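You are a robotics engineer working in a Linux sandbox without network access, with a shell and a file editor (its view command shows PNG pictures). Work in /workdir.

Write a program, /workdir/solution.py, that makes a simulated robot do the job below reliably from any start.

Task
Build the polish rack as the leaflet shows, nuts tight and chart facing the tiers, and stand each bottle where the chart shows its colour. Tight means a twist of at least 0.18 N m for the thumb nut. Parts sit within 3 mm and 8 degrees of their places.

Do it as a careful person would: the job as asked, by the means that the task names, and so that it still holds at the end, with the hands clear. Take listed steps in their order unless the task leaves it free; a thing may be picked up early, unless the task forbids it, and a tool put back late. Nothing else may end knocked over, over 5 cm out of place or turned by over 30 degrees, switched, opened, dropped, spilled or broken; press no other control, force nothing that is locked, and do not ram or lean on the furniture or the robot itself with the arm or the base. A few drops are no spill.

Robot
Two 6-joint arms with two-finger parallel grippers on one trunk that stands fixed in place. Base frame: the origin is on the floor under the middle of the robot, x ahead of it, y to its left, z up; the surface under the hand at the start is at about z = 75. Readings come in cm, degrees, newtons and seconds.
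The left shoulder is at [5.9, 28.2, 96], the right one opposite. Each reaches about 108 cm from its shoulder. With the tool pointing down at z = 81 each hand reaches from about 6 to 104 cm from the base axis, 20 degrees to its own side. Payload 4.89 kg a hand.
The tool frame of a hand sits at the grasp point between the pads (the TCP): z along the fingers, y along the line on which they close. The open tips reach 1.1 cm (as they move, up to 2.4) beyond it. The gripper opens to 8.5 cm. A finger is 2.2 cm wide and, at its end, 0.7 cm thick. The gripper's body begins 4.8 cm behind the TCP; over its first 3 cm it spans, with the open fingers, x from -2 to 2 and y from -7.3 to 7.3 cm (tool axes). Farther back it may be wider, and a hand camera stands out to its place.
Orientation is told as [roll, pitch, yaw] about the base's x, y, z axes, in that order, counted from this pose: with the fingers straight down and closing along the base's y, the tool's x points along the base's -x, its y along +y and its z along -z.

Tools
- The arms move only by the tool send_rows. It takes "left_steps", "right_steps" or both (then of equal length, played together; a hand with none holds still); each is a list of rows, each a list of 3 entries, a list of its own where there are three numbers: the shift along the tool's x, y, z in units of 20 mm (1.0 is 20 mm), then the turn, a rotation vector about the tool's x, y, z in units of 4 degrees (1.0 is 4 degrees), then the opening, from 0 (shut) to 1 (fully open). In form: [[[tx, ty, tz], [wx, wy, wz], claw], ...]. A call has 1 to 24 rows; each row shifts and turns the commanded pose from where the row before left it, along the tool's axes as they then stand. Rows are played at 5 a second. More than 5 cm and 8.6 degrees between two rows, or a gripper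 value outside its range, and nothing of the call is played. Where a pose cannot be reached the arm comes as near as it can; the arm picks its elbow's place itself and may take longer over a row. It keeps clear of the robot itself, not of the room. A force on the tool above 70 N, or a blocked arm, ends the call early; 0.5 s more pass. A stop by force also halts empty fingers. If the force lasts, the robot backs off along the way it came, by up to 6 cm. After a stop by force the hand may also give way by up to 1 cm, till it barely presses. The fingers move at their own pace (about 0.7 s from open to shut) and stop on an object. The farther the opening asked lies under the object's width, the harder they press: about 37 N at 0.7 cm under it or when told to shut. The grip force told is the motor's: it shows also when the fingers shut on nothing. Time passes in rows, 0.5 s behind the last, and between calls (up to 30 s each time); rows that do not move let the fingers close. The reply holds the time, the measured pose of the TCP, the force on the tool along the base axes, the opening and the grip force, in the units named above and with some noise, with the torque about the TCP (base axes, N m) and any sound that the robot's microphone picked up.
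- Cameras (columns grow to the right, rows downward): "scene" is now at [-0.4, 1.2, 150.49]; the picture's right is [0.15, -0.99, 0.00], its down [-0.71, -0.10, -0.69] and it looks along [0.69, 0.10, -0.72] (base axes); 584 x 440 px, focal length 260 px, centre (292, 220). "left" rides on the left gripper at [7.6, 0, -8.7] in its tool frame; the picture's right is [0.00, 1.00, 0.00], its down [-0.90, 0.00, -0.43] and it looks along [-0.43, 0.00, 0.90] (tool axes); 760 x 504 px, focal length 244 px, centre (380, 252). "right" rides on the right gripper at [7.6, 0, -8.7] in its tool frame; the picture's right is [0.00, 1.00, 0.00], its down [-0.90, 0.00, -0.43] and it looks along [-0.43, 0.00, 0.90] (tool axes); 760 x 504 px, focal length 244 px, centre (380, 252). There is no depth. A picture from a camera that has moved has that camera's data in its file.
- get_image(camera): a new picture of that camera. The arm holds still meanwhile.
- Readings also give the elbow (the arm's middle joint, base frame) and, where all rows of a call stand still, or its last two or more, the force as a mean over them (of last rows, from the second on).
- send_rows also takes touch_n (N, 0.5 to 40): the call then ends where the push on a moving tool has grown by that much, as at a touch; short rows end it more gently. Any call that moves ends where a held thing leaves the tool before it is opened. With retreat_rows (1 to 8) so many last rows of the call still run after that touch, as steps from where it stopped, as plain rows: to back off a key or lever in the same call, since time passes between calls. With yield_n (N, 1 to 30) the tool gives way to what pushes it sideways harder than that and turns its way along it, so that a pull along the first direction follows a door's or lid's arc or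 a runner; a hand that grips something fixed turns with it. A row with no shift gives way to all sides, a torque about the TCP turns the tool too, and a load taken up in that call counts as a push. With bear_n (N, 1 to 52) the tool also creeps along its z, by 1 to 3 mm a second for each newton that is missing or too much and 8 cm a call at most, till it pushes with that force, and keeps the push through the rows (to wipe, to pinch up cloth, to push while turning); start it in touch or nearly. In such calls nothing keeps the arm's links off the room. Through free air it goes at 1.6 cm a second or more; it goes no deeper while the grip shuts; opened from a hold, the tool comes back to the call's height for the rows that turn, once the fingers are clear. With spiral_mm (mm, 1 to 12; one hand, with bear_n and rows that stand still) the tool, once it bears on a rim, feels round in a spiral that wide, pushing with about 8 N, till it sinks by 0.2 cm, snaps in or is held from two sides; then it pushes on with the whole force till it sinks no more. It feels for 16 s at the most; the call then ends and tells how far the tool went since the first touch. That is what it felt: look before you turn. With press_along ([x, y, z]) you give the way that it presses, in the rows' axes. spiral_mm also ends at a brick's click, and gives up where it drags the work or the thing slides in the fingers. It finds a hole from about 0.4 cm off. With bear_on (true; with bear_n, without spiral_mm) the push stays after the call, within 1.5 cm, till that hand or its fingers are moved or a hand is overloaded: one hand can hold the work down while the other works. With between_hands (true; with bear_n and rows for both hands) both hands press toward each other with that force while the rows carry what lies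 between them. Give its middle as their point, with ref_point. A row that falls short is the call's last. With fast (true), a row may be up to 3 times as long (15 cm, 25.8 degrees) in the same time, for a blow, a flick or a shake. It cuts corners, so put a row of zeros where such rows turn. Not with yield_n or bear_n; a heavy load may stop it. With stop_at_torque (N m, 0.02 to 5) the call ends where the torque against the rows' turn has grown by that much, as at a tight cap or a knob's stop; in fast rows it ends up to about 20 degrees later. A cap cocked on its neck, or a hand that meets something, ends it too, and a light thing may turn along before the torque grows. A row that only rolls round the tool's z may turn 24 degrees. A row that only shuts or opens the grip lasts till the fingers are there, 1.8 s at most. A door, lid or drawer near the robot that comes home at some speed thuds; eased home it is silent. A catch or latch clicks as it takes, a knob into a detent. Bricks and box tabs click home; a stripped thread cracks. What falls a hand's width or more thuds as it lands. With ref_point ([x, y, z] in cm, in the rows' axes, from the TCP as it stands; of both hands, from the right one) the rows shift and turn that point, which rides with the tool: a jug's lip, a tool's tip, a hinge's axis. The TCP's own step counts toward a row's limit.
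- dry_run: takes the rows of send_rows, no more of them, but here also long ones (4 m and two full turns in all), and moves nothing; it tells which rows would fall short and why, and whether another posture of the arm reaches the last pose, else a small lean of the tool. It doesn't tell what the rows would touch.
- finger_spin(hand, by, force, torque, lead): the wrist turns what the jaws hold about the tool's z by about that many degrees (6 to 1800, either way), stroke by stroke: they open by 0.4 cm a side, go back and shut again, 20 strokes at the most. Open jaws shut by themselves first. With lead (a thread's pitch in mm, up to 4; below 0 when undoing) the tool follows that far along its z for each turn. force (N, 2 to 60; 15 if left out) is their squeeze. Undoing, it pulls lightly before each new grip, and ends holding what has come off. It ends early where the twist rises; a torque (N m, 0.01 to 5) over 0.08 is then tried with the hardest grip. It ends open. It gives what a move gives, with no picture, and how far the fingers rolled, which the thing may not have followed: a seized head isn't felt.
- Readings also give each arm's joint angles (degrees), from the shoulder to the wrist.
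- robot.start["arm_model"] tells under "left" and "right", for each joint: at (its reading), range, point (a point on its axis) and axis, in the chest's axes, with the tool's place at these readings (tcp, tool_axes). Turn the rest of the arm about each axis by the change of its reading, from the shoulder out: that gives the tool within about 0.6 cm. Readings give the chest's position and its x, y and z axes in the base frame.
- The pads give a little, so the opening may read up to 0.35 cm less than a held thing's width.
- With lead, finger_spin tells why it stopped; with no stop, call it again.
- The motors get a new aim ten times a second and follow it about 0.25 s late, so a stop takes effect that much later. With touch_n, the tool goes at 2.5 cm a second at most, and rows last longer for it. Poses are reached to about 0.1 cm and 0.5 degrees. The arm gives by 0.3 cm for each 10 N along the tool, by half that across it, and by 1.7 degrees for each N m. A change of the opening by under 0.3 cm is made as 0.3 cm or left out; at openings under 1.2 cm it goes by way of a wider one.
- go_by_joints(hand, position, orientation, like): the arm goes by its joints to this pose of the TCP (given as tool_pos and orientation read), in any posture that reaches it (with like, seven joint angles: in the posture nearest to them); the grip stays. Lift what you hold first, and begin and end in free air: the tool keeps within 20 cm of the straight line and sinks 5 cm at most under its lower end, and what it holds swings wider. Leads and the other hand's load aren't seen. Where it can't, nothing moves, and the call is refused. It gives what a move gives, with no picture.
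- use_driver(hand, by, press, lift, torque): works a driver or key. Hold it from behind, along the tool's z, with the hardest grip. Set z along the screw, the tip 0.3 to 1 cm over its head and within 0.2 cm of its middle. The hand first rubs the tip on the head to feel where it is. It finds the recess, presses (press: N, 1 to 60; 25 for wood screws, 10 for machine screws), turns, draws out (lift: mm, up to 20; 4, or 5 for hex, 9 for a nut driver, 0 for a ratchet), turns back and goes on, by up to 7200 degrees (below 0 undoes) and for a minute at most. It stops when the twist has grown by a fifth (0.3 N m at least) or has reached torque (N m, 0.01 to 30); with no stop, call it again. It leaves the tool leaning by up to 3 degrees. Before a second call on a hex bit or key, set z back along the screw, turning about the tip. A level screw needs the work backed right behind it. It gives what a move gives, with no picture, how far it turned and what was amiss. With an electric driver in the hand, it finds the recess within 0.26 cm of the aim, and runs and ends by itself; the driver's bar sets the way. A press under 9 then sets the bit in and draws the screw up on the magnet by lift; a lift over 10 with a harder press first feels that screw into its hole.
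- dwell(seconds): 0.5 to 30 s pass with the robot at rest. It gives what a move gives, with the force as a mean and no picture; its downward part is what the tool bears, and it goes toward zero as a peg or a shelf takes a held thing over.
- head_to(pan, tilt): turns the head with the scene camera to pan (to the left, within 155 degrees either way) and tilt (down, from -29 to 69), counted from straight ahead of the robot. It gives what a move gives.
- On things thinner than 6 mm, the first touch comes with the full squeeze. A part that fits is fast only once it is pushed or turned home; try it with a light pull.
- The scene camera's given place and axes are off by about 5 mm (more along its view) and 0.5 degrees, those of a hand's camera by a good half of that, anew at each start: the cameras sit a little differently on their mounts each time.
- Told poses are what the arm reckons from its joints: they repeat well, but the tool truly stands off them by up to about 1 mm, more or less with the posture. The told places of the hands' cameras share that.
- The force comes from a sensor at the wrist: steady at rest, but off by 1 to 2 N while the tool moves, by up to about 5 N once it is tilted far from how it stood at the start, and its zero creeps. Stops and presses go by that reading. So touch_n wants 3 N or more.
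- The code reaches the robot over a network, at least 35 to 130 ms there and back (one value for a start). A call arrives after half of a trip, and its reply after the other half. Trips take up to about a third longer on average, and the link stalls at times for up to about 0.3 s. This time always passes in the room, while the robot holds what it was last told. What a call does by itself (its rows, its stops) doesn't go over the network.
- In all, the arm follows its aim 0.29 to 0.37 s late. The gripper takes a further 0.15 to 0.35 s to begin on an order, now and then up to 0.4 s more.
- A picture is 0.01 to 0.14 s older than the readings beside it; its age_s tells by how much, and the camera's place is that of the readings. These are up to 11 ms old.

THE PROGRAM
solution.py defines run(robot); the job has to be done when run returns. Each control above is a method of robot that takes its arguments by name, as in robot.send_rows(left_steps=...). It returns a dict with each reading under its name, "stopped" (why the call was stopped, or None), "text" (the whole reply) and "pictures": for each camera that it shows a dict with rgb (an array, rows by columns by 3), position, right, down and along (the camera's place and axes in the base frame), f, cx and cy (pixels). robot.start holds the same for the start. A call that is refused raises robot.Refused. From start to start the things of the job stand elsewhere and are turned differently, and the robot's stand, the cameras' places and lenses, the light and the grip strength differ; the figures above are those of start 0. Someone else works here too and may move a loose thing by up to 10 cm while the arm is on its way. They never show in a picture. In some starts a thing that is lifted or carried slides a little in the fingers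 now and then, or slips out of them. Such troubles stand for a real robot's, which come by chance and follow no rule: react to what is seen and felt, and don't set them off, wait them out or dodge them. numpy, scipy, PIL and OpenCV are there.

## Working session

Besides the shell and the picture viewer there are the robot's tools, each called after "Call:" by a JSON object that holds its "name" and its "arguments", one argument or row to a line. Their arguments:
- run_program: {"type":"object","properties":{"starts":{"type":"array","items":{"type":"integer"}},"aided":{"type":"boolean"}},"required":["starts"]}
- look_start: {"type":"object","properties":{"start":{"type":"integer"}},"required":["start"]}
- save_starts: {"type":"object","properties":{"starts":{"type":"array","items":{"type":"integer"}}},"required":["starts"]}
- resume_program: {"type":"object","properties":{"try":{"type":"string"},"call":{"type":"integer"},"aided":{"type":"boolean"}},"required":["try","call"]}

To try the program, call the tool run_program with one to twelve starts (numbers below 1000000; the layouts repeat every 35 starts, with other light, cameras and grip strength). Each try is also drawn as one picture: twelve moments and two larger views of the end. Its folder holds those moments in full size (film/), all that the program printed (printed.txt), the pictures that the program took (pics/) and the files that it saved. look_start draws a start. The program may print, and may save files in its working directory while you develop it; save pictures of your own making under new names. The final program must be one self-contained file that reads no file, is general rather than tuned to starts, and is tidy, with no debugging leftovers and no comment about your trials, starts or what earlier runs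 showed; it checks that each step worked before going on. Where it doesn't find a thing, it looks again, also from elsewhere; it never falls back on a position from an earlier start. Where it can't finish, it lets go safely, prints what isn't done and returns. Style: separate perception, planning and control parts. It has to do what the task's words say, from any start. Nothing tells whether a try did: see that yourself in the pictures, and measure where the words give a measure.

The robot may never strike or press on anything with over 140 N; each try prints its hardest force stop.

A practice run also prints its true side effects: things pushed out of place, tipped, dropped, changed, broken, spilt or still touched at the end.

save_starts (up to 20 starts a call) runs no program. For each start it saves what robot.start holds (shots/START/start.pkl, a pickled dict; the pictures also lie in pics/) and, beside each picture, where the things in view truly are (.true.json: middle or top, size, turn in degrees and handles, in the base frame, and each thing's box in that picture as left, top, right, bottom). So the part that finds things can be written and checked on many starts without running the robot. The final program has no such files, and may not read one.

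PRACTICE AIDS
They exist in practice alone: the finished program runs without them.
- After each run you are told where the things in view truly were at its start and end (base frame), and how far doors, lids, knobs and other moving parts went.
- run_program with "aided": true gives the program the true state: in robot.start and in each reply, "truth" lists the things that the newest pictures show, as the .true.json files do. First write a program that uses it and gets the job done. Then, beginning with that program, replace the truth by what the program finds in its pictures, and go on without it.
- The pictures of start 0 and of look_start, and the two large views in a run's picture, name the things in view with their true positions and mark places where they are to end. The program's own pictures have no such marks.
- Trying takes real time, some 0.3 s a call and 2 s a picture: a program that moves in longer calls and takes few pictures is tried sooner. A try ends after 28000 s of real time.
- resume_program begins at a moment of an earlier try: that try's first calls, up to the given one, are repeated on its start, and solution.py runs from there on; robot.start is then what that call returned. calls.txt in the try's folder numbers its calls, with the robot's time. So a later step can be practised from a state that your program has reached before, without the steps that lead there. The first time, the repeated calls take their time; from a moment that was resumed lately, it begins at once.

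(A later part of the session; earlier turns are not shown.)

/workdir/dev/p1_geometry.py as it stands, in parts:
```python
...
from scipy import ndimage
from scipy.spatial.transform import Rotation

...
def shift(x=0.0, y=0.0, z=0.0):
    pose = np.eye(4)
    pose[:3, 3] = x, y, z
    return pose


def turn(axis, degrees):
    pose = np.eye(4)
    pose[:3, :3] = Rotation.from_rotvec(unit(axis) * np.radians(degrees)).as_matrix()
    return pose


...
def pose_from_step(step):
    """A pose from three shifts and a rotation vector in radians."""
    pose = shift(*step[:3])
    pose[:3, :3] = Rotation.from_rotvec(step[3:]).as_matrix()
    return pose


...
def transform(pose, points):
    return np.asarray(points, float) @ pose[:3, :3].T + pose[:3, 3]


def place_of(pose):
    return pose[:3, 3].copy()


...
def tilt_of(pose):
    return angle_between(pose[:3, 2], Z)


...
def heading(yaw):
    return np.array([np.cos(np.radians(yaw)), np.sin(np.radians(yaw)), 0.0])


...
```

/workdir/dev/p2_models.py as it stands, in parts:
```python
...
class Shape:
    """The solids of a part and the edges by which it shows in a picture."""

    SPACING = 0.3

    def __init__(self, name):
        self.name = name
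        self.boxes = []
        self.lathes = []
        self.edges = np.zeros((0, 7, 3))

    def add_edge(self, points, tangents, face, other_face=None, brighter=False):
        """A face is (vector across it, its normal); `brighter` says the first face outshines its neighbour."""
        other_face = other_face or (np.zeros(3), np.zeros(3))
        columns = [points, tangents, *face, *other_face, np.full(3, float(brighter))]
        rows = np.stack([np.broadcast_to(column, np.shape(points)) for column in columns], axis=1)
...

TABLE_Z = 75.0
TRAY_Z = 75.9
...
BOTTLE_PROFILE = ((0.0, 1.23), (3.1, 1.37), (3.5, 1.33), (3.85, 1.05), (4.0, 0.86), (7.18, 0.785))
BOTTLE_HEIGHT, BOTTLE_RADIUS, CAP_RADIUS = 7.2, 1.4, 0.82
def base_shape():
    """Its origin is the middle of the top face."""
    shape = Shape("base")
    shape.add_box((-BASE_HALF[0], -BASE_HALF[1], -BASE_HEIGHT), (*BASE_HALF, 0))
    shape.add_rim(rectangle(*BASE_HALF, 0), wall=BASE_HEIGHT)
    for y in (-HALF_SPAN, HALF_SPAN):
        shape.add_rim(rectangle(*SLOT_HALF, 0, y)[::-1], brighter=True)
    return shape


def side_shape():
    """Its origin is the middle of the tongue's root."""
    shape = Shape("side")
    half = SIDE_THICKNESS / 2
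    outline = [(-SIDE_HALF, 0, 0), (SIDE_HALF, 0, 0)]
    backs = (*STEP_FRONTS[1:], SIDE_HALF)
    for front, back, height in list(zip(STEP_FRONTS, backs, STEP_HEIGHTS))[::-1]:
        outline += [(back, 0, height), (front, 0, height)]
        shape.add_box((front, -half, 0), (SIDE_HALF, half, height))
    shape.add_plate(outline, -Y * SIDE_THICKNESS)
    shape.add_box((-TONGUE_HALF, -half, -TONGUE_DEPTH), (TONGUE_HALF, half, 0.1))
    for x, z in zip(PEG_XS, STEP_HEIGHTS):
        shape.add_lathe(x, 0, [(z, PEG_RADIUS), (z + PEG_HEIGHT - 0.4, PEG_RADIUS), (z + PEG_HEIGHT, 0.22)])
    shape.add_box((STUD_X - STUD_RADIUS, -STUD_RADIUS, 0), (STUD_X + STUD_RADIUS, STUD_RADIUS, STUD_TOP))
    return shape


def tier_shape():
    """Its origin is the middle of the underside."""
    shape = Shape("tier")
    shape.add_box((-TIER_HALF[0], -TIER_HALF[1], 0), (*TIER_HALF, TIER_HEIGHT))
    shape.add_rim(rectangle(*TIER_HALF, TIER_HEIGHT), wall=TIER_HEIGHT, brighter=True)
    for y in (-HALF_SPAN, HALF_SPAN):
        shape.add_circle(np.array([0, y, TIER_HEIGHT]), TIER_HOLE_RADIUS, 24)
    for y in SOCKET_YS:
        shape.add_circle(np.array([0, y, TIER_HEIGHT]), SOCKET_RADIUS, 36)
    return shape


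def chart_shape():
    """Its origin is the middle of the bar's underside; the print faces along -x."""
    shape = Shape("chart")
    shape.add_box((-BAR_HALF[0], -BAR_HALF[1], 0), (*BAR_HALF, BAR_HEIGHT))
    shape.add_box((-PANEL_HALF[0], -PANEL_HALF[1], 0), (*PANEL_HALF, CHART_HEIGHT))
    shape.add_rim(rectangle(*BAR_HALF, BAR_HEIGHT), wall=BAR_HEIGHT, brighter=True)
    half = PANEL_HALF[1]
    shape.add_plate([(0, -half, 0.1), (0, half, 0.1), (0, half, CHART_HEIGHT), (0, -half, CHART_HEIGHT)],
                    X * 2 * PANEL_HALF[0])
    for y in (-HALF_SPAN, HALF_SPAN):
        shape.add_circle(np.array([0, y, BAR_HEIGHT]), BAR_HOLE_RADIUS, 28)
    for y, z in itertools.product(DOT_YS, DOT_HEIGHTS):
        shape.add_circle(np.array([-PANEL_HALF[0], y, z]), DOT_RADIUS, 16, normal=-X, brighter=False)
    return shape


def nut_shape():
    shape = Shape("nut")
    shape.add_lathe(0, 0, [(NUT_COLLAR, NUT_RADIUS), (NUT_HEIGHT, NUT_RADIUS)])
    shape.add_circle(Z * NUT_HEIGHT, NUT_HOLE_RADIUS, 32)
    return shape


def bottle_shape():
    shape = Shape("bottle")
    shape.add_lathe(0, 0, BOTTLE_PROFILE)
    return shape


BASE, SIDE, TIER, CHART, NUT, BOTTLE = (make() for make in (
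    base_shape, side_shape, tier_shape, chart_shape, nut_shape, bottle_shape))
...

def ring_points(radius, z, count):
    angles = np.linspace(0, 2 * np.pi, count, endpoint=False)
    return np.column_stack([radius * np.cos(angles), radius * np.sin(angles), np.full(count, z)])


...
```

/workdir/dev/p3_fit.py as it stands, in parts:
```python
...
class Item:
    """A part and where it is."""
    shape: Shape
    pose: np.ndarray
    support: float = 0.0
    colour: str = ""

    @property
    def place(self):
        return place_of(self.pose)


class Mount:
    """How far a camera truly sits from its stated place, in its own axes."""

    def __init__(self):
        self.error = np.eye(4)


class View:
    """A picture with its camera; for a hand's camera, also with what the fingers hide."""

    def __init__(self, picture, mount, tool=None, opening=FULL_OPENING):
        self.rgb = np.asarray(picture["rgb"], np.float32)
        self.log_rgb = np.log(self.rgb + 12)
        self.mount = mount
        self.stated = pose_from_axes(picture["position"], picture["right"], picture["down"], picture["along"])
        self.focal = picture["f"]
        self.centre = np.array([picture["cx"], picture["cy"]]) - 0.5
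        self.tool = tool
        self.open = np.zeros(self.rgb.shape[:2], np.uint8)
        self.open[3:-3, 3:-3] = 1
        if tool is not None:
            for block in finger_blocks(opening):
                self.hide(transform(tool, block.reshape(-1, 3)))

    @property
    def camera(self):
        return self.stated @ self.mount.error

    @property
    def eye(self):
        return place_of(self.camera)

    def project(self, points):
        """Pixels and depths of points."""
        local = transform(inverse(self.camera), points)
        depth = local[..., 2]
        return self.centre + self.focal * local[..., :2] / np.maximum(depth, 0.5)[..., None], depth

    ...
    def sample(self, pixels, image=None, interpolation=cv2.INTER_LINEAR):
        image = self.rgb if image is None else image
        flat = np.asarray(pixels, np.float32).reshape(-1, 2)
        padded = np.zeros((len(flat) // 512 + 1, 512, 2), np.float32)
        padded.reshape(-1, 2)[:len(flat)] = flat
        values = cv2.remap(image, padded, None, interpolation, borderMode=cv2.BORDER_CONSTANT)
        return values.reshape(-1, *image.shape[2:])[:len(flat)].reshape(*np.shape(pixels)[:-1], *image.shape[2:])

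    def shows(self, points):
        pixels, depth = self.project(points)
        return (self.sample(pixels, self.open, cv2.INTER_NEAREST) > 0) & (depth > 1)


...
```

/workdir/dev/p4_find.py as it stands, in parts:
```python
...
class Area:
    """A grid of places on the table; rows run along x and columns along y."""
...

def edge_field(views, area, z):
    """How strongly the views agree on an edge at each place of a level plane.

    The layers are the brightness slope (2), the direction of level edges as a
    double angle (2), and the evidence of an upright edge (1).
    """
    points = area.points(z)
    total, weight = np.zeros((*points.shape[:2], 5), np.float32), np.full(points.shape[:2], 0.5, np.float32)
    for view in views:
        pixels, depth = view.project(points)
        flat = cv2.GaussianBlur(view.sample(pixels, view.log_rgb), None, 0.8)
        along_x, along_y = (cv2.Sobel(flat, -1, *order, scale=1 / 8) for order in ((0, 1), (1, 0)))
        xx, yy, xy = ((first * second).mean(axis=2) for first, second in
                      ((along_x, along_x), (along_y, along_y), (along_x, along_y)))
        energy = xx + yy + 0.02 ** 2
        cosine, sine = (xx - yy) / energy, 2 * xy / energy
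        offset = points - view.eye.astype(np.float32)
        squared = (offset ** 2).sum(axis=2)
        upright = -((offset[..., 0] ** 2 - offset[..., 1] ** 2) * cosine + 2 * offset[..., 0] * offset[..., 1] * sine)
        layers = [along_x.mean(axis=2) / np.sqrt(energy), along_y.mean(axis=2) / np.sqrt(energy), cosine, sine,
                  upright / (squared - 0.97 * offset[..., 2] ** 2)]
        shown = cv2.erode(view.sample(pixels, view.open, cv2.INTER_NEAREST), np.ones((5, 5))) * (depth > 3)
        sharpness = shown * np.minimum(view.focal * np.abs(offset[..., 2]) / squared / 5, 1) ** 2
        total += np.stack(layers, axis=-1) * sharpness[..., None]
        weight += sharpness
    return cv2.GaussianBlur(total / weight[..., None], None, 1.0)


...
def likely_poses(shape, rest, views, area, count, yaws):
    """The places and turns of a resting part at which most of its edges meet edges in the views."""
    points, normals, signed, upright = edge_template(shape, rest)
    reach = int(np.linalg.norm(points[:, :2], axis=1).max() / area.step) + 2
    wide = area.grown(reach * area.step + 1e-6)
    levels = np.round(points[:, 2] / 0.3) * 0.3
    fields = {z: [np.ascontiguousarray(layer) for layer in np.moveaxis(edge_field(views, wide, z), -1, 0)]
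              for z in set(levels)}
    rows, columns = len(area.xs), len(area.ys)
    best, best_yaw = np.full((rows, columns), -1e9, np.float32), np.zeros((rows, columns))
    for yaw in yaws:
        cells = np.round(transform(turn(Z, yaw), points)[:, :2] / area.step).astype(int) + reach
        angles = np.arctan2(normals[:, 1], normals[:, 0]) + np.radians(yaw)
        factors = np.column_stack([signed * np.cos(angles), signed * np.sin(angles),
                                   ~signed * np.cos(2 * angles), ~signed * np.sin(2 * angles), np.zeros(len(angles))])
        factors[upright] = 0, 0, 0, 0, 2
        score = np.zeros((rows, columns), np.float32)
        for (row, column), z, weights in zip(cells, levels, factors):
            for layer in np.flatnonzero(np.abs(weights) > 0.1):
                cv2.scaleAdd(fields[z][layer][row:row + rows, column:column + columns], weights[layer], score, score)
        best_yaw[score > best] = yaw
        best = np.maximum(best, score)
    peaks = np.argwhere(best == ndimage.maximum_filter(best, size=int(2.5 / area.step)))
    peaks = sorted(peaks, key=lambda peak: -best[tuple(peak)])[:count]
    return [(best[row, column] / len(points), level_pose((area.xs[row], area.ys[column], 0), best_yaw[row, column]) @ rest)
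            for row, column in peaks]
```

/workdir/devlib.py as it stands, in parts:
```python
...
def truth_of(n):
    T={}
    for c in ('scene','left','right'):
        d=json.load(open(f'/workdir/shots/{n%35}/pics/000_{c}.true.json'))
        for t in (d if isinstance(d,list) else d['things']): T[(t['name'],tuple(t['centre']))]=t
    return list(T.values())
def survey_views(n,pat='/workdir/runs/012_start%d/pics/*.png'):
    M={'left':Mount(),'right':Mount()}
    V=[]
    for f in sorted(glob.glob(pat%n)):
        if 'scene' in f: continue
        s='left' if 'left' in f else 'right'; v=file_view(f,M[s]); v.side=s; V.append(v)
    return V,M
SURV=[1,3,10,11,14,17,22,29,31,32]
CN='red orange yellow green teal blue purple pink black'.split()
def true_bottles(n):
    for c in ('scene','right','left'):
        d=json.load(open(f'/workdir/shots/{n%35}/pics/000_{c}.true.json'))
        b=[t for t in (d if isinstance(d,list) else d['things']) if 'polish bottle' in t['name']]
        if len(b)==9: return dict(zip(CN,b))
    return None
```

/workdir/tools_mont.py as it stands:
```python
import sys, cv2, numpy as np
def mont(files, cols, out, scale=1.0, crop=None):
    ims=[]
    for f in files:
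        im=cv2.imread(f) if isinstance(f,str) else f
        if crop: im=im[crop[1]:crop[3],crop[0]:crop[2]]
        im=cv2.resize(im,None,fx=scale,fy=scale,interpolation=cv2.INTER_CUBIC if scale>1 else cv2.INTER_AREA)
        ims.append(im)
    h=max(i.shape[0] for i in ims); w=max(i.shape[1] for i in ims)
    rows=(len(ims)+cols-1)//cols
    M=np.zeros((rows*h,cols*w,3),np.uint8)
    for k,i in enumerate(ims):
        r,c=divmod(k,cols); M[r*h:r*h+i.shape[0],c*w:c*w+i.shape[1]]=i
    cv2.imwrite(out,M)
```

View /workdir/tmp/a.png

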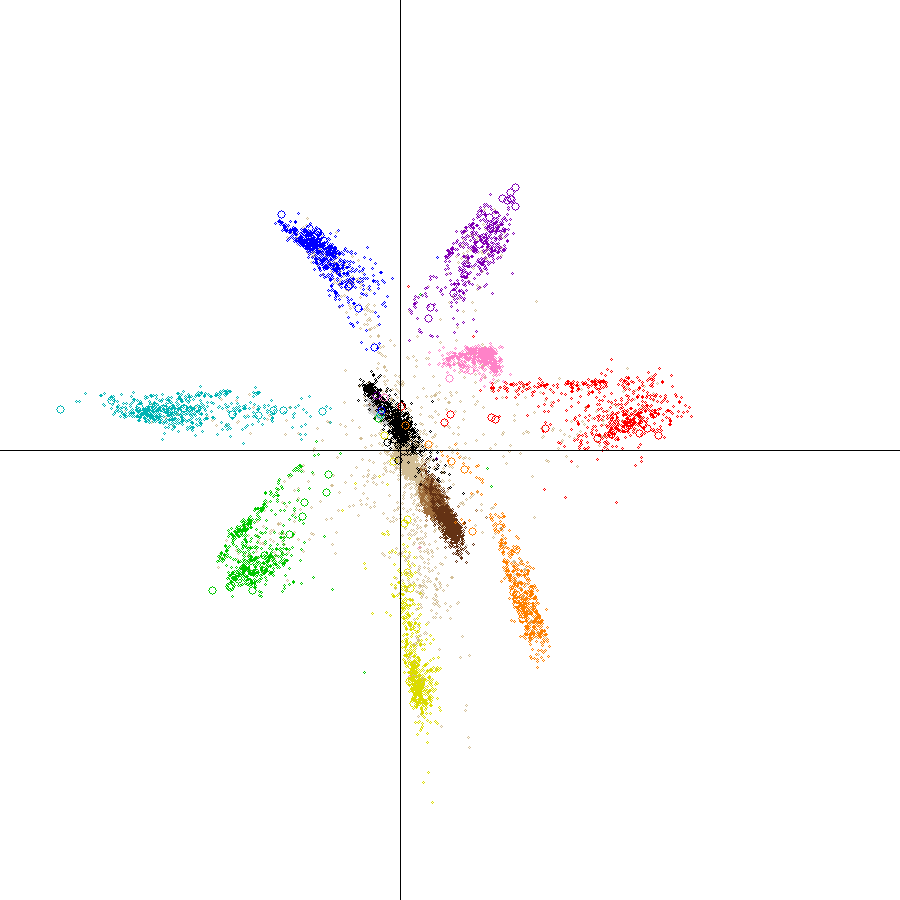

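```bash
cd /workdir && python3 - <<'EOF'
s=open('/workdir/dev/p3_fit.py').read()
s=s.replace('''class Mount:
    """How far a camera truly sits from its stated place, in its own axes."""

    def __init__(self):
        self.error = np.eye(4)
''','''class Mount:
    """How far a camera truly sits from its stated place, in its own axes, and the tone in which it shows the table."""

    def __init__(self):
        self.error = np.eye(4)
        self.table_tone = np.array([0.11, -0.22, 5.2])


# Tones are logarithms of red / green, blue / green and brightness, counted from the table's tone.
PAINTS = {
    "red": (0.85, 0.17, -0.13), "orange": (0.5, -0.6, 0.02), "yellow": (0.06, -0.9, 0.07),
    "green": (-0.58, -0.41, -0.33), "teal": (-0.89, 0.16, -0.33), "blue": (-0.31, 0.79, -0.3),
    "purple": (0.3, 0.8, -0.48), "pink": (0.34, 0.37, 0.11), "black": (-0.02, 0.12, -1.2)}
SURFACES = [
    ("white", (-0.08, 0.15, 0.22)), ("white", (-0.1, 0.18, -0.2)), ("table", (0.0, 0.0, 0.0)),
    ("table", (0.0, -0.05, -0.45)), ("wood", (0.13, -0.21, 0.0)), ("wood", (0.21, -0.33, -0.25)),
    ("wood", (0.2, -0.26, -0.7)), ("wood", (0.18, -0.12, -1.0)), ("brass", (0.15, -0.62, -0.35)),
    ("brass", (0.14, -0.45, -0.8)), ("other", (0.17, 0.13, 0.05)), ("other", (0.6, 0.42, -0.3))]
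GLOSS = np.array([-0.06, 0.12, 0.1])
MATERIALS = list(PAINTS) + list(dict(SURFACES))


def tone_of(log_rgb):
    return np.stack([log_rgb[..., 0] - log_rgb[..., 1], log_rgb[..., 2] - log_rgb[..., 1], log_rgb.max(axis=-1)], axis=-1)


@functools.cache
def material_table():
    """The material that lies nearest to each tone, on a grid of 0.04 from -2 up."""
    glossy = [(name, 0.7 * np.array(tone) + 0.3 * GLOSS) for name, tone in PAINTS.items()]
    names, tones = zip(*PAINTS.items(), *glossy, *SURFACES)
    weights = np.array([1, 1, 0.3])
    grid = np.moveaxis(np.indices((100, 100, 100)), 0, -1) * 0.04 - 1.98
    nearest = cKDTree(np.array(tones) * weights).query(grid * weights)[1]
    return np.array([MATERIALS.index(name) for name in names], np.uint8)[nearest]
''')
s=s.replace('''    @property
    def eye(self):
        return place_of(self.camera)
''','''    @property
    def eye(self):
        return place_of(self.camera)

    @functools.cached_property
    def materials(self):
        """Each pixel's number in MATERIALS."""
        tones = tone_of(cv2.GaussianBlur(self.log_rgb, None, 0.7)) - self.mount.table_tone
        cells = np.clip((tones + 2) / 0.04, 0, 99).astype(int)
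        return material_table()[cells[..., 0], cells[..., 1], cells[..., 2]]
''')
open('/workdir/dev/p3_fit.py','w').write(s)
s=open('/workdir/dev/p1_geometry.py').read()
s=s.replace("from scipy.spatial.transform","from scipy.spatial import cKDTree\nfrom scipy.spatial.transform")
open('/workdir/dev/p1_geometry.py','w').write(s)
EOF
cat >> dev/p4_find.py <<'EOF'


def balance_colours(views, area):
    """Sets each camera's tone of the table from what its views show in the area."""
    points = area.points(TABLE_Z)[::4, ::4].reshape(-1, 3)
    for mount in {view.mount for view in views}:
        samples = [view.sample(view.project(points)[0], view.log_rgb)[view.shows(points)]
                   for view in views if view.mount is mount]
        mount.table_tone = np.median(tone_of(np.concatenate(samples)), axis=0)
EOF
cat > tmp/t3.py <<'EOF'
exec(open('/workdir/devlib.py').read())
cols=dict(red=(0,0,255),orange=(0,128,255),yellow=(0,255,255),green=(0,200,0),teal=(180,180,0),blue=(255,0,0),purple=(180,0,130),pink=(200,130,255),black=(0,0,0),white=(255,255,255),table=(170,170,170),wood=(40,70,120),brass=(0,140,150),other=(150,150,200))
lut=np.array([cols[m] for m in MATERIALS],np.uint8)
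ims=[]
for n in [1,17,22,29,32,3]:
    V,M=survey_views(n); balance_colours(V,Area((62,6),14,45))
    for v in (V[5],V[6]):
        ims.append(lut[v.materials][:300,80:680])
    ims.append(lut[V[4].materials][:300,80:680])
mont(ims,3,'tmp/a.png')
EOF
python3 tmp/t3.py
```

```text
(no output)
```

View /workdir/tmp/a.png

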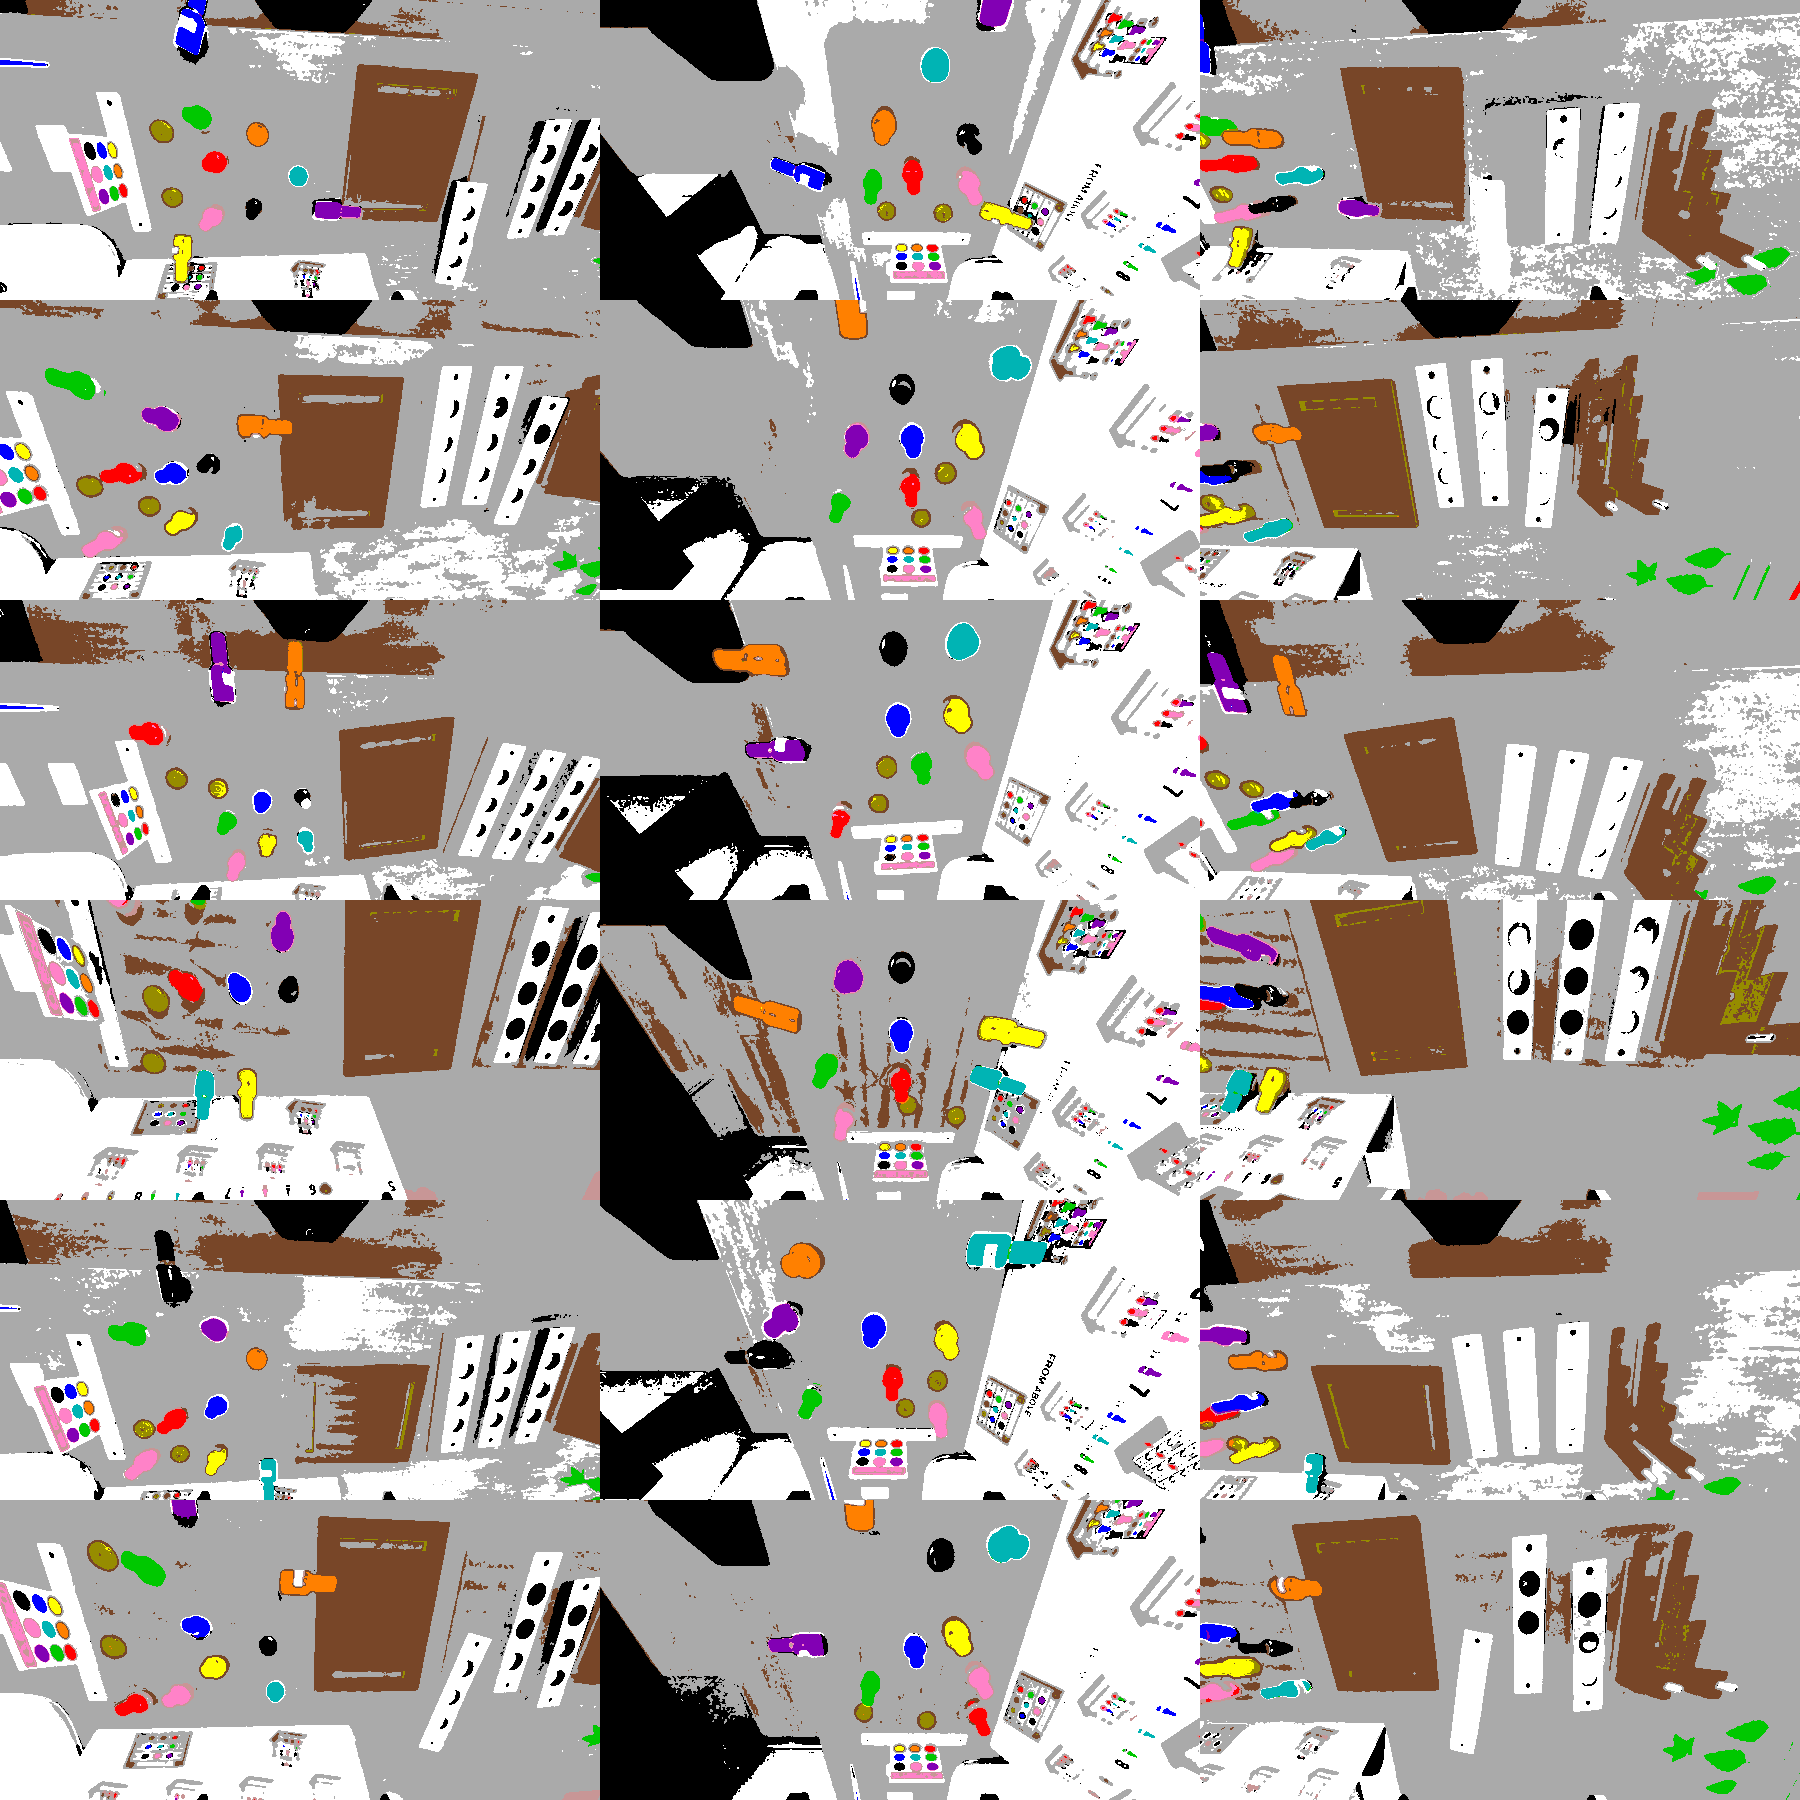

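```bash
cd /workdir && python3 - <<'EOF'
s=open('/workdir/dev/p4_find.py').read()
s=s.replace('''def edge_field(views, area, z):
    """How strongly the views agree on an edge at each place of a level plane.

    The layers are the brightness slope (2), the direction of level edges as a
    double angle (2), and the evidence of an upright edge (1).
    """
    points = area.points(z)
    total, weight = np.zeros((*points.shape[:2], 5), np.float32), np.full(points.shape[:2], 0.5, np.float32)
''','''def material_shares(views, points, groups):
    """For each group of materials, the share of the views that show one of them at each point."""
    member = np.array([[name in group for group in groups] for name in MATERIALS], np.float32)
    total, weight = 0.0, 0.2
    for view in views:
        pixels, depth = view.project(points)
        shown = (view.sample(pixels, view.open, cv2.INTER_NEAREST) > 0) & (depth > 3)
        nearness = shown * np.minimum(1600 / ((points - view.eye) ** 2).sum(axis=-1), 1).astype(np.float32)
        total = total + member[view.sample(pixels, view.materials, cv2.INTER_NEAREST)] * nearness[..., None]
        weight = weight + nearness
    return np.moveaxis(total / weight[..., None], -1, 0)


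def edge_field(views, area, z):
    """How strongly the views agree on an edge at each place of a level plane.

    The layers are the brightness slope (2), the direction of level edges as a
    double angle (2), and the evidence of an upright edge (1).
    """
    points = area.points(z)
    total, weight = np.zeros((*points.shape[:2], 5), np.float32), np.full(points.shape[:2], 0.5, np.float32)
''')
s=s.replace('''    fields = {z: [np.ascontiguousarray(layer) for layer in np.moveaxis(edge_field(views, wide, z), -1, 0)]
              for z in set(levels)}
''','''    fields = {z: [np.ascontiguousarray(layer) for layer in np.moveaxis(edge_field(views, wide, z), -1, 0)]
              for z in set(levels)}
    inside = transform(rest, shape.core)
    inside[:, 2] = inside[:, 2].round(1)
    fills = {z: material_shares(views, wide.points(z), [shape.materials])[0] for z in set(inside[:, 2])}
''')
s=s.replace('''        best_yaw[score > best] = yaw
''','''        cells = np.round(transform(turn(Z, yaw), inside)[:, :2] / area.step).astype(int) + reach
        fill = sum(fills[z][row:row + rows, column:column + columns] for (row, column), z in zip(cells, inside[:, 2]))
        score *= (fill / len(inside)) ** 2
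        best_yaw[score > best] = yaw
''')
s+='''

@functools.cache
def bottle_probes():
    """Points inside a bottle and points around it, about its middle, with their weights."""
    def shell(gap):
        return np.concatenate([ring_points(np.interp(z, *np.transpose(BOTTLE_PROFILE)) + gap, z, 6)
                               for z in (0.5, 1.7, 2.9, 4.6, 5.6, 6.7)])
    inner = shell(-0.45)
    outer = np.concatenate([shell(0.8), ring_points(0.7, -0.9, 4), ring_points(0.5, BOTTLE_HEIGHT + 0.9, 4)])
    weights = np.r_[np.full(len(inner), 1 / len(inner)), np.full(len(outer), -1 / len(outer))]
    return np.concatenate([inner, outer]) - Z * BOTTLE_HEIGHT / 2, weights


def bottle_in_votes(votes, corner, step, seed):
    """The bottle pose near the seed that holds most of a colour's votes, and how well it does so."""
    probes, weights = bottle_probes()
    turns = [np.eye(4)] + [turn(heading(yaw), tilt) for tilt in (35, 55, 75, 92) for yaw in range(0, 360, 20)]
    poses = np.array([shift(*(seed + offset)) @ turned
                      for offset in itertools.product((-1.2, 0, 1.2), repeat=3) for turned in turns])
    for size in (0.6, 0.6, 0.4, 0.3, 0.2, 0.2, 0.1, 0.1):
        cells = (poses[:, :3, :3] @ probes.T + poses[:, :3, 3:] - corner[:, None]) / step
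        scores = ndimage.map_coordinates(votes, cells.swapaxes(0, 1), order=1) @ weights
        best = poses[scores.argmax()]
        poses = np.array([best @ pose_from_step(size * np.array([*change, 0]) * (1, 1, 1, 0.3, 0.3, 0))
                          for change in itertools.product((-1, 0, 1), repeat=5)])
    return scores.max(), best @ shift(z=-BOTTLE_HEIGHT / 2)


def find_bottles(colours, views, area, blockers):
    """The bottles of these colours that stand, lean or lie in the area."""
    step = 0.6
    coarse = Area(area.centre, *area.half, step)
    points = np.stack([coarse.points(z) for z in TABLE_Z + step * np.arange(-2, 19)], axis=2)
    bottles = []
    for colour, votes in zip(colours, material_shares(views, points, [[colour] for colour in colours])):
        votes = votes ** 2
        smooth = ndimage.gaussian_filter(votes, 1.5)
        peaks = np.argwhere((smooth == ndimage.maximum_filter(smooth, size=7)) & (smooth > 0.08))
        peaks = sorted(peaks, key=lambda peak: -smooth[tuple(peak)])[:6]
        found = [bottle_in_votes(votes, points[0, 0, 0], step, points[tuple(peak)]) for peak in peaks]
        found.sort(key=lambda entry: -entry[0])
        DEBUG[colour] = [round(float(score), 2) for score, _ in found[:3]]
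        if found:
            bottles.append(Item(BOTTLE, found[0][1], colour=colour))
    return bottles
DEBUG = {}
'''
open('/workdir/dev/p4_find.py','w').write(s)
s=open('/workdir/dev/p2_models.py').read()
s=s.replace('''    """The solids of a part and the edges by which it shows in a picture."""

    SPACING = 0.3

    def __init__(self, name):
        self.name = name
''','''    """The solids of a part, the edges by which it shows in a picture, and core points that show its materials."""

    SPACING = 0.3

    def __init__(self, name, materials=(), core=()):
        self.name = name
        self.materials = materials
        self.core = np.array(core, float)
''')
s=s.replace('Shape("base")','Shape("base", ("wood", "brass"), list(itertools.product((-7, 0, 7), (-10, -5, 0, 5, 10), [0])))')
s=s.replace('Shape("side")','''Shape("side", ("wood", "brass"), [(x, 0, z) for x, top in ((-2.5, 4), (2, 7), (4.5, 7), (6.9, 12))
                                              for z in (4, 7, 9.5, 12) if z <= top])''')
s=s.replace('Shape("tier")','Shape("tier", ("white",), list(itertools.product((-1.2, 1.2), (-8.5, -7, -2.3, 2.3, 7, 8.5), [1.8])))')
s=s.replace('Shape("chart")','Shape("chart", ("white",), list(itertools.product((-0.6, 0.6), (-9, -7, -5.5, 5.5, 7, 9), [0.7])))')
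s=s.replace('Shape("nut")','Shape("nut", ("brass", "yellow", "wood"), ring_points(0.8, 1.3, 8))')
s=s.replace('Shape("bottle")','Shape("bottle", core=[(0, 0, z) for z in (0.7, 1.5, 2.5, 3.3, 4.6, 5.2, 5.9, 6.6)])')
i=s.index('def ring_points'); j=s.index('@functools.cache\ndef hand_points'); rp=s[i:j]; s=s[:i]+s[j:]
s=s.replace('TABLE_Z = 75.0',rp+'TABLE_Z = 75.0')
open('/workdir/dev/p2_models.py','w').write(s)
EOF
cat > tmp/t1.py <<'EOF'
exec(open('/workdir/devlib.py').read())
for n in SURV:
    V,M=survey_views(n); T=truth_of(n); balance_colours(V,Area((62,6),14,45))
    A=Area((62,6),30,56)
    out=[]
    for name,shape,rest,yaws,k in [('slotted rack base',BASE,shift(z=76.6),np.arange(0,180,3),1),('bottle tier',TIER,shift(z=75.9),np.arange(0,180,3),3),('stepped side',SIDE,shift(z=77.5),np.arange(0,360,4),2),('colour chart',CHART,shift(z=75.9),np.arange(0,180,3),1),('nut',NUT,shift(z=75.9),[0],2)]:
        t=time.time(); C=likely_poses(shape,rest,V,A,k+2,yaws); dt=time.time()-t
        tr=[np.array(x['centre'][:2]) for x in T if x['name']==name]
        out.append(f"{shape.name}({dt:.0f}s) "+' '.join(f"{s:.2f}"+('*' if any(np.linalg.norm(p[:2,3]-c)<1 for c in tr) else '') for s,p in C))
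    print(n,' | '.join(out),flush=True)
    t=time.time(); B=find_bottles(CN,V,A,[]); TB=true_bottles(n)
    print('   ',f'{time.time()-t:.0f}s',' '.join(f"{b.colour} e={np.linalg.norm(transform(b.pose,(0,0,3.6))-TB[b.colour]['centre']):.1f} {tilt_of(b.pose):.0f}/{TB[b.colour]['tilt']} {DEBUG[b.colour][:2]}" for b in B))
EOF
python3 tmp/t1.py
```

```text
1 base(2s) 0.52* 0.22 0.15 | tier(1s) 0.60* 0.52* 0.41* 0.27 0.23 | side(4s) 0.37* 0.33 0.33* 0.11 | chart(3s) 0.41* 0.17 0.16 | nut(0s) 0.40 0.23 0.13 0.11
    1s red e=0.3 2/0 [0.71] orange e=0.4 4/0 [0.69] yellow e=0.3 56/55 [0.58] green e=0.2 4/0 [0.68, 0.45] teal e=0.3 2/0 [0.7] blue e=0.3 94/92 [0.59, 0.45] purple e=0.5 43/75 [0.57] pink e=0.5 0/0 [0.62, 0.12] black e=0.3 5/0 [0.58, 0.44]
3 base(2s) 0.64* 0.19 0.17 | tier(1s) 0.69* 0.65* 0.44* 0.20 0.19 | side(4s) 0.39* 0.37* 0.09 0.09 | chart(3s) 0.46* 0.17 0.15 | nut(0s) 0.44 0.34 0.17 0.16
    1s red e=0.5 4/0 [0.55] orange e=0.5 69/76 [0.51, 0.48] yellow e=0.4 5/0 [0.6, 0.16] green e=0.3 3/0 [0.7, 0.62] teal e=0.5 2/0 [0.65] blue e=0.5 2/0 [0.66] purple e=0.5 83/92 [0.51, 0.18] pink e=0.7 6/0 [0.61] black e=0.4 2/0 [0.62, 0.32]
10 base(1s) 0.58* 0.20 0.19 | tier(1s) 0.54* 0.51* 0.48* 0.24 0.22 | side(4s) 0.35* 0.34 0.17 0.15 | chart(3s) 0.40* 0.16 0.13 | nut(0s) 0.27 0.22 0.12 0.11
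    1s red e=0.3 7/0 [0.62] orange e=0.3 4/0 [0.67] yellow e=0.4 0/0 [0.52] green e=0.7 3/0 [0.62, 0.41] teal e=0.5 2/0 [0.58, 0.21] blue e=0.4 4/0 [0.61, 0.27] purple e=0.4 51/46 [0.68] pink e=0.9 7/0 [0.59] black e=0.4 2/0 [0.49, 0.41]
11 base(1s) 0.57* 0.22 0.17 | tier(1s) 0.49* 0.45* 0.44* 0.18 0.17 | side(4s) 0.37* 0.33* 0.13 0.12 | chart(3s) 0.35* 0.16 0.16 | nut(0s) 0.31 0.29 0.10 0.09
    1s red e=0.7 12/0 [0.56] orange e=0.9 91/90 [0.42, 0.42] yellow e=0.3 3/0 [0.46, 0.11] green e=0.4 0/0 [0.71, 0.47] teal e=0.2 5/0 [0.57] blue e=0.6 95/91 [0.51, 0.37] purple e=0.3 95/90 [0.47, 0.37] pink e=0.3 3/0 [0.59] black e=0.4 3/0 [0.52, 0.42]
14 base(1s) 0.60* 0.22 0.17 | tier(1s) 0.51* 0.49* 0.45* 0.19 0.15 | side(4s) 0.27* 0.26* 0.12 0.12 | chart(3s) 0.35* 0.17 0.13 | nut(0s) 0.39 0.21 0.12 0.11
    1s red e=0.3 2/0 [0.68] orange e=0.4 4/0 [0.54] yellow e=0.2 53/46 [0.4, 0.11] green e=0.3 4/0 [0.62, 0.44] teal e=0.2 2/0 [0.64, 0.22] blue e=0.8 2/0 [0.57, 0.18] purple e=0.5 0/0 [0.65] pink e=0.3 4/0 [0.61] black e=0.3 0/0 [0.46, 0.42]
17 base(2s) 0.55* 0.15 0.15 | tier(1s) 0.42* 0.39* 0.31* 0.14 0.14 | side(4s) 0.30* 0.27* 0.08 0.06 | chart(3s) 0.40* 0.18 0.15 | nut(0s) 0.23 0.19 0.15 0.15
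    1s red e=0.7 2/0 [0.46, 0.1] orange e=0.6 70/78 [0.61, 0.61] yellow e=0.8 4/0 [0.51] green e=1.3 3/0 [0.64, 0.61] teal e=0.7 4/0 [0.58] blue e=1.3 0/0 [0.52] purple e=0.7 0/0 [0.59] pink e=1.0 2/0 [0.54] black e=0.4 0/0 [0.51, 0.43]
22 base(2s) 0.61* 0.18 0.17 | tier(1s) 0.65* 0.63* 0.61* 0.26 0.25 | side(4s) 0.43* 0.41* 0.16 0.13 | chart(3s) 0.34* 0.17 0.14 | nut(0s) 0.31 0.21 0.11 0.11
    1s red e=0.4 2/0 [0.64] orange e=0.2 96/92 [0.64, 0.64] yellow e=0.7 4/0 [0.52] green e=0.2 2/0 [0.65, 0.32] teal e=0.3 5/0 [0.61] blue e=0.4 2/0 [0.62, 0.07] purple e=0.3 91/90 [0.6, 0.6] pink e=0.4 2/0 [0.67] black e=34.8 86/0 [0.49, 0.41]
29 base(2s) 0.54* 0.20 0.17 | tier(1s) 0.50* 0.48* 0.45* 0.15 0.14 | side(4s) 0.27* 0.26* 0.12 0.12 | chart(3s) 0.33* 0.14 0.11 | nut(0s) 0.28 0.23 0.14 0.13
    1s red e=0.5 0/0 [0.56] orange e=0.2 98/92 [0.65] yellow e=0.4 53/48 [0.61] green e=0.3 2/0 [0.67, 0.51] teal e=0.4 50/48 [0.71] blue e=0.3 3/0 [0.58] purple e=0.3 4/0 [0.63] pink e=0.4 2/0 [0.56] black e=0.3 2/0 [0.56, 0.28]
31 base(2s) 0.54* 0.22 0.20 | tier(1s) 0.60* 0.60* 0.50* 0.23 0.22 | side(4s) 0.36* 0.35* 0.20 0.18 | chart(3s) 0.33* 0.19 0.17 | nut(0s) 0.41 0.20 0.16 0.16
    1s red e=0.6 4/0 [0.63] orange e=0.9 5/0 [0.67] yellow e=0.7 0/0 [0.61, 0.12] green e=0.9 5/0 [0.67, 0.61] teal e=0.4 40/42 [0.63] blue e=0.8 2/0 [0.64] purple e=0.4 95/92 [0.62] pink e=0.6 2/0 [0.66, 0.12] black e=0.5 9/0 [0.56, 0.44]
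32 base(2s) 0.55* 0.21 0.19 | tier(1s) 0.64* 0.63* 0.53* 0.27 0.26 | side(4s) 0.40* 0.38* 0.11 0.10 | chart(3s) 0.44* 0.17 0.15 | nut(0s) 0.37 0.30 0.14 0.12
    1s red e=0.2 3/0 [0.62] orange e=0.4 2/0 [0.72] yellow e=0.8 5/0 [0.6, 0.09] green e=0.4 2/0 [0.67, 0.59] teal e=0.2 60/60 [0.62, 0.62] blue e=0.6 2/0 [0.71, 0.21] purple e=0.4 2/0 [0.71] pink e=0.6 2/0 [0.73] black e=1.1 95/92 [0.55, 0.52]
```

```bash
cd /workdir && cat > tmp/t4.py <<'EOF'
exec(open('/workdir/devlib.py').read())
ims=[]
for n in [1,22,29,32]:
    V,M=survey_views(n); T=truth_of(n); b=[t for t in T if 'base' in t['name']][0]['centre']
    A=Area((round(b[0]),round(b[1])),22,52,0.1); P=A.points(75.9)
    st=[]
    for v in V[2:]:
        c=v.sample(v.project(P)[0]); ok=v.shows(P)&(np.linalg.norm(P-v.eye,axis=-1)<55); c[~ok]=np.nan; st.append(c)
    im=np.nan_to_num(np.nanmedian(st,axis=0)).astype(np.uint8)[::-1,::-1,::-1].copy()
    for k in range(-50,51,5):
        cv2.line(im,(520-k*10,0),(520-k*10,8),(0,0,255)); cv2.putText(im,str(k),(520-k*10-8,20),0,0.35,(0,0,255))
    for k in range(-20,21,5):
        cv2.line(im,(0,220-k*10),(8,220-k*10),(0,0,255)); cv2.putText(im,str(k),(10,224-k*10),0,0.35,(0,0,255))
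    ims.append(im)
mont(ims,2,'tmp/a.png',0.92)
EOF
python3 tmp/t4.py 2>/dev/null
```

```text
(no output)
```

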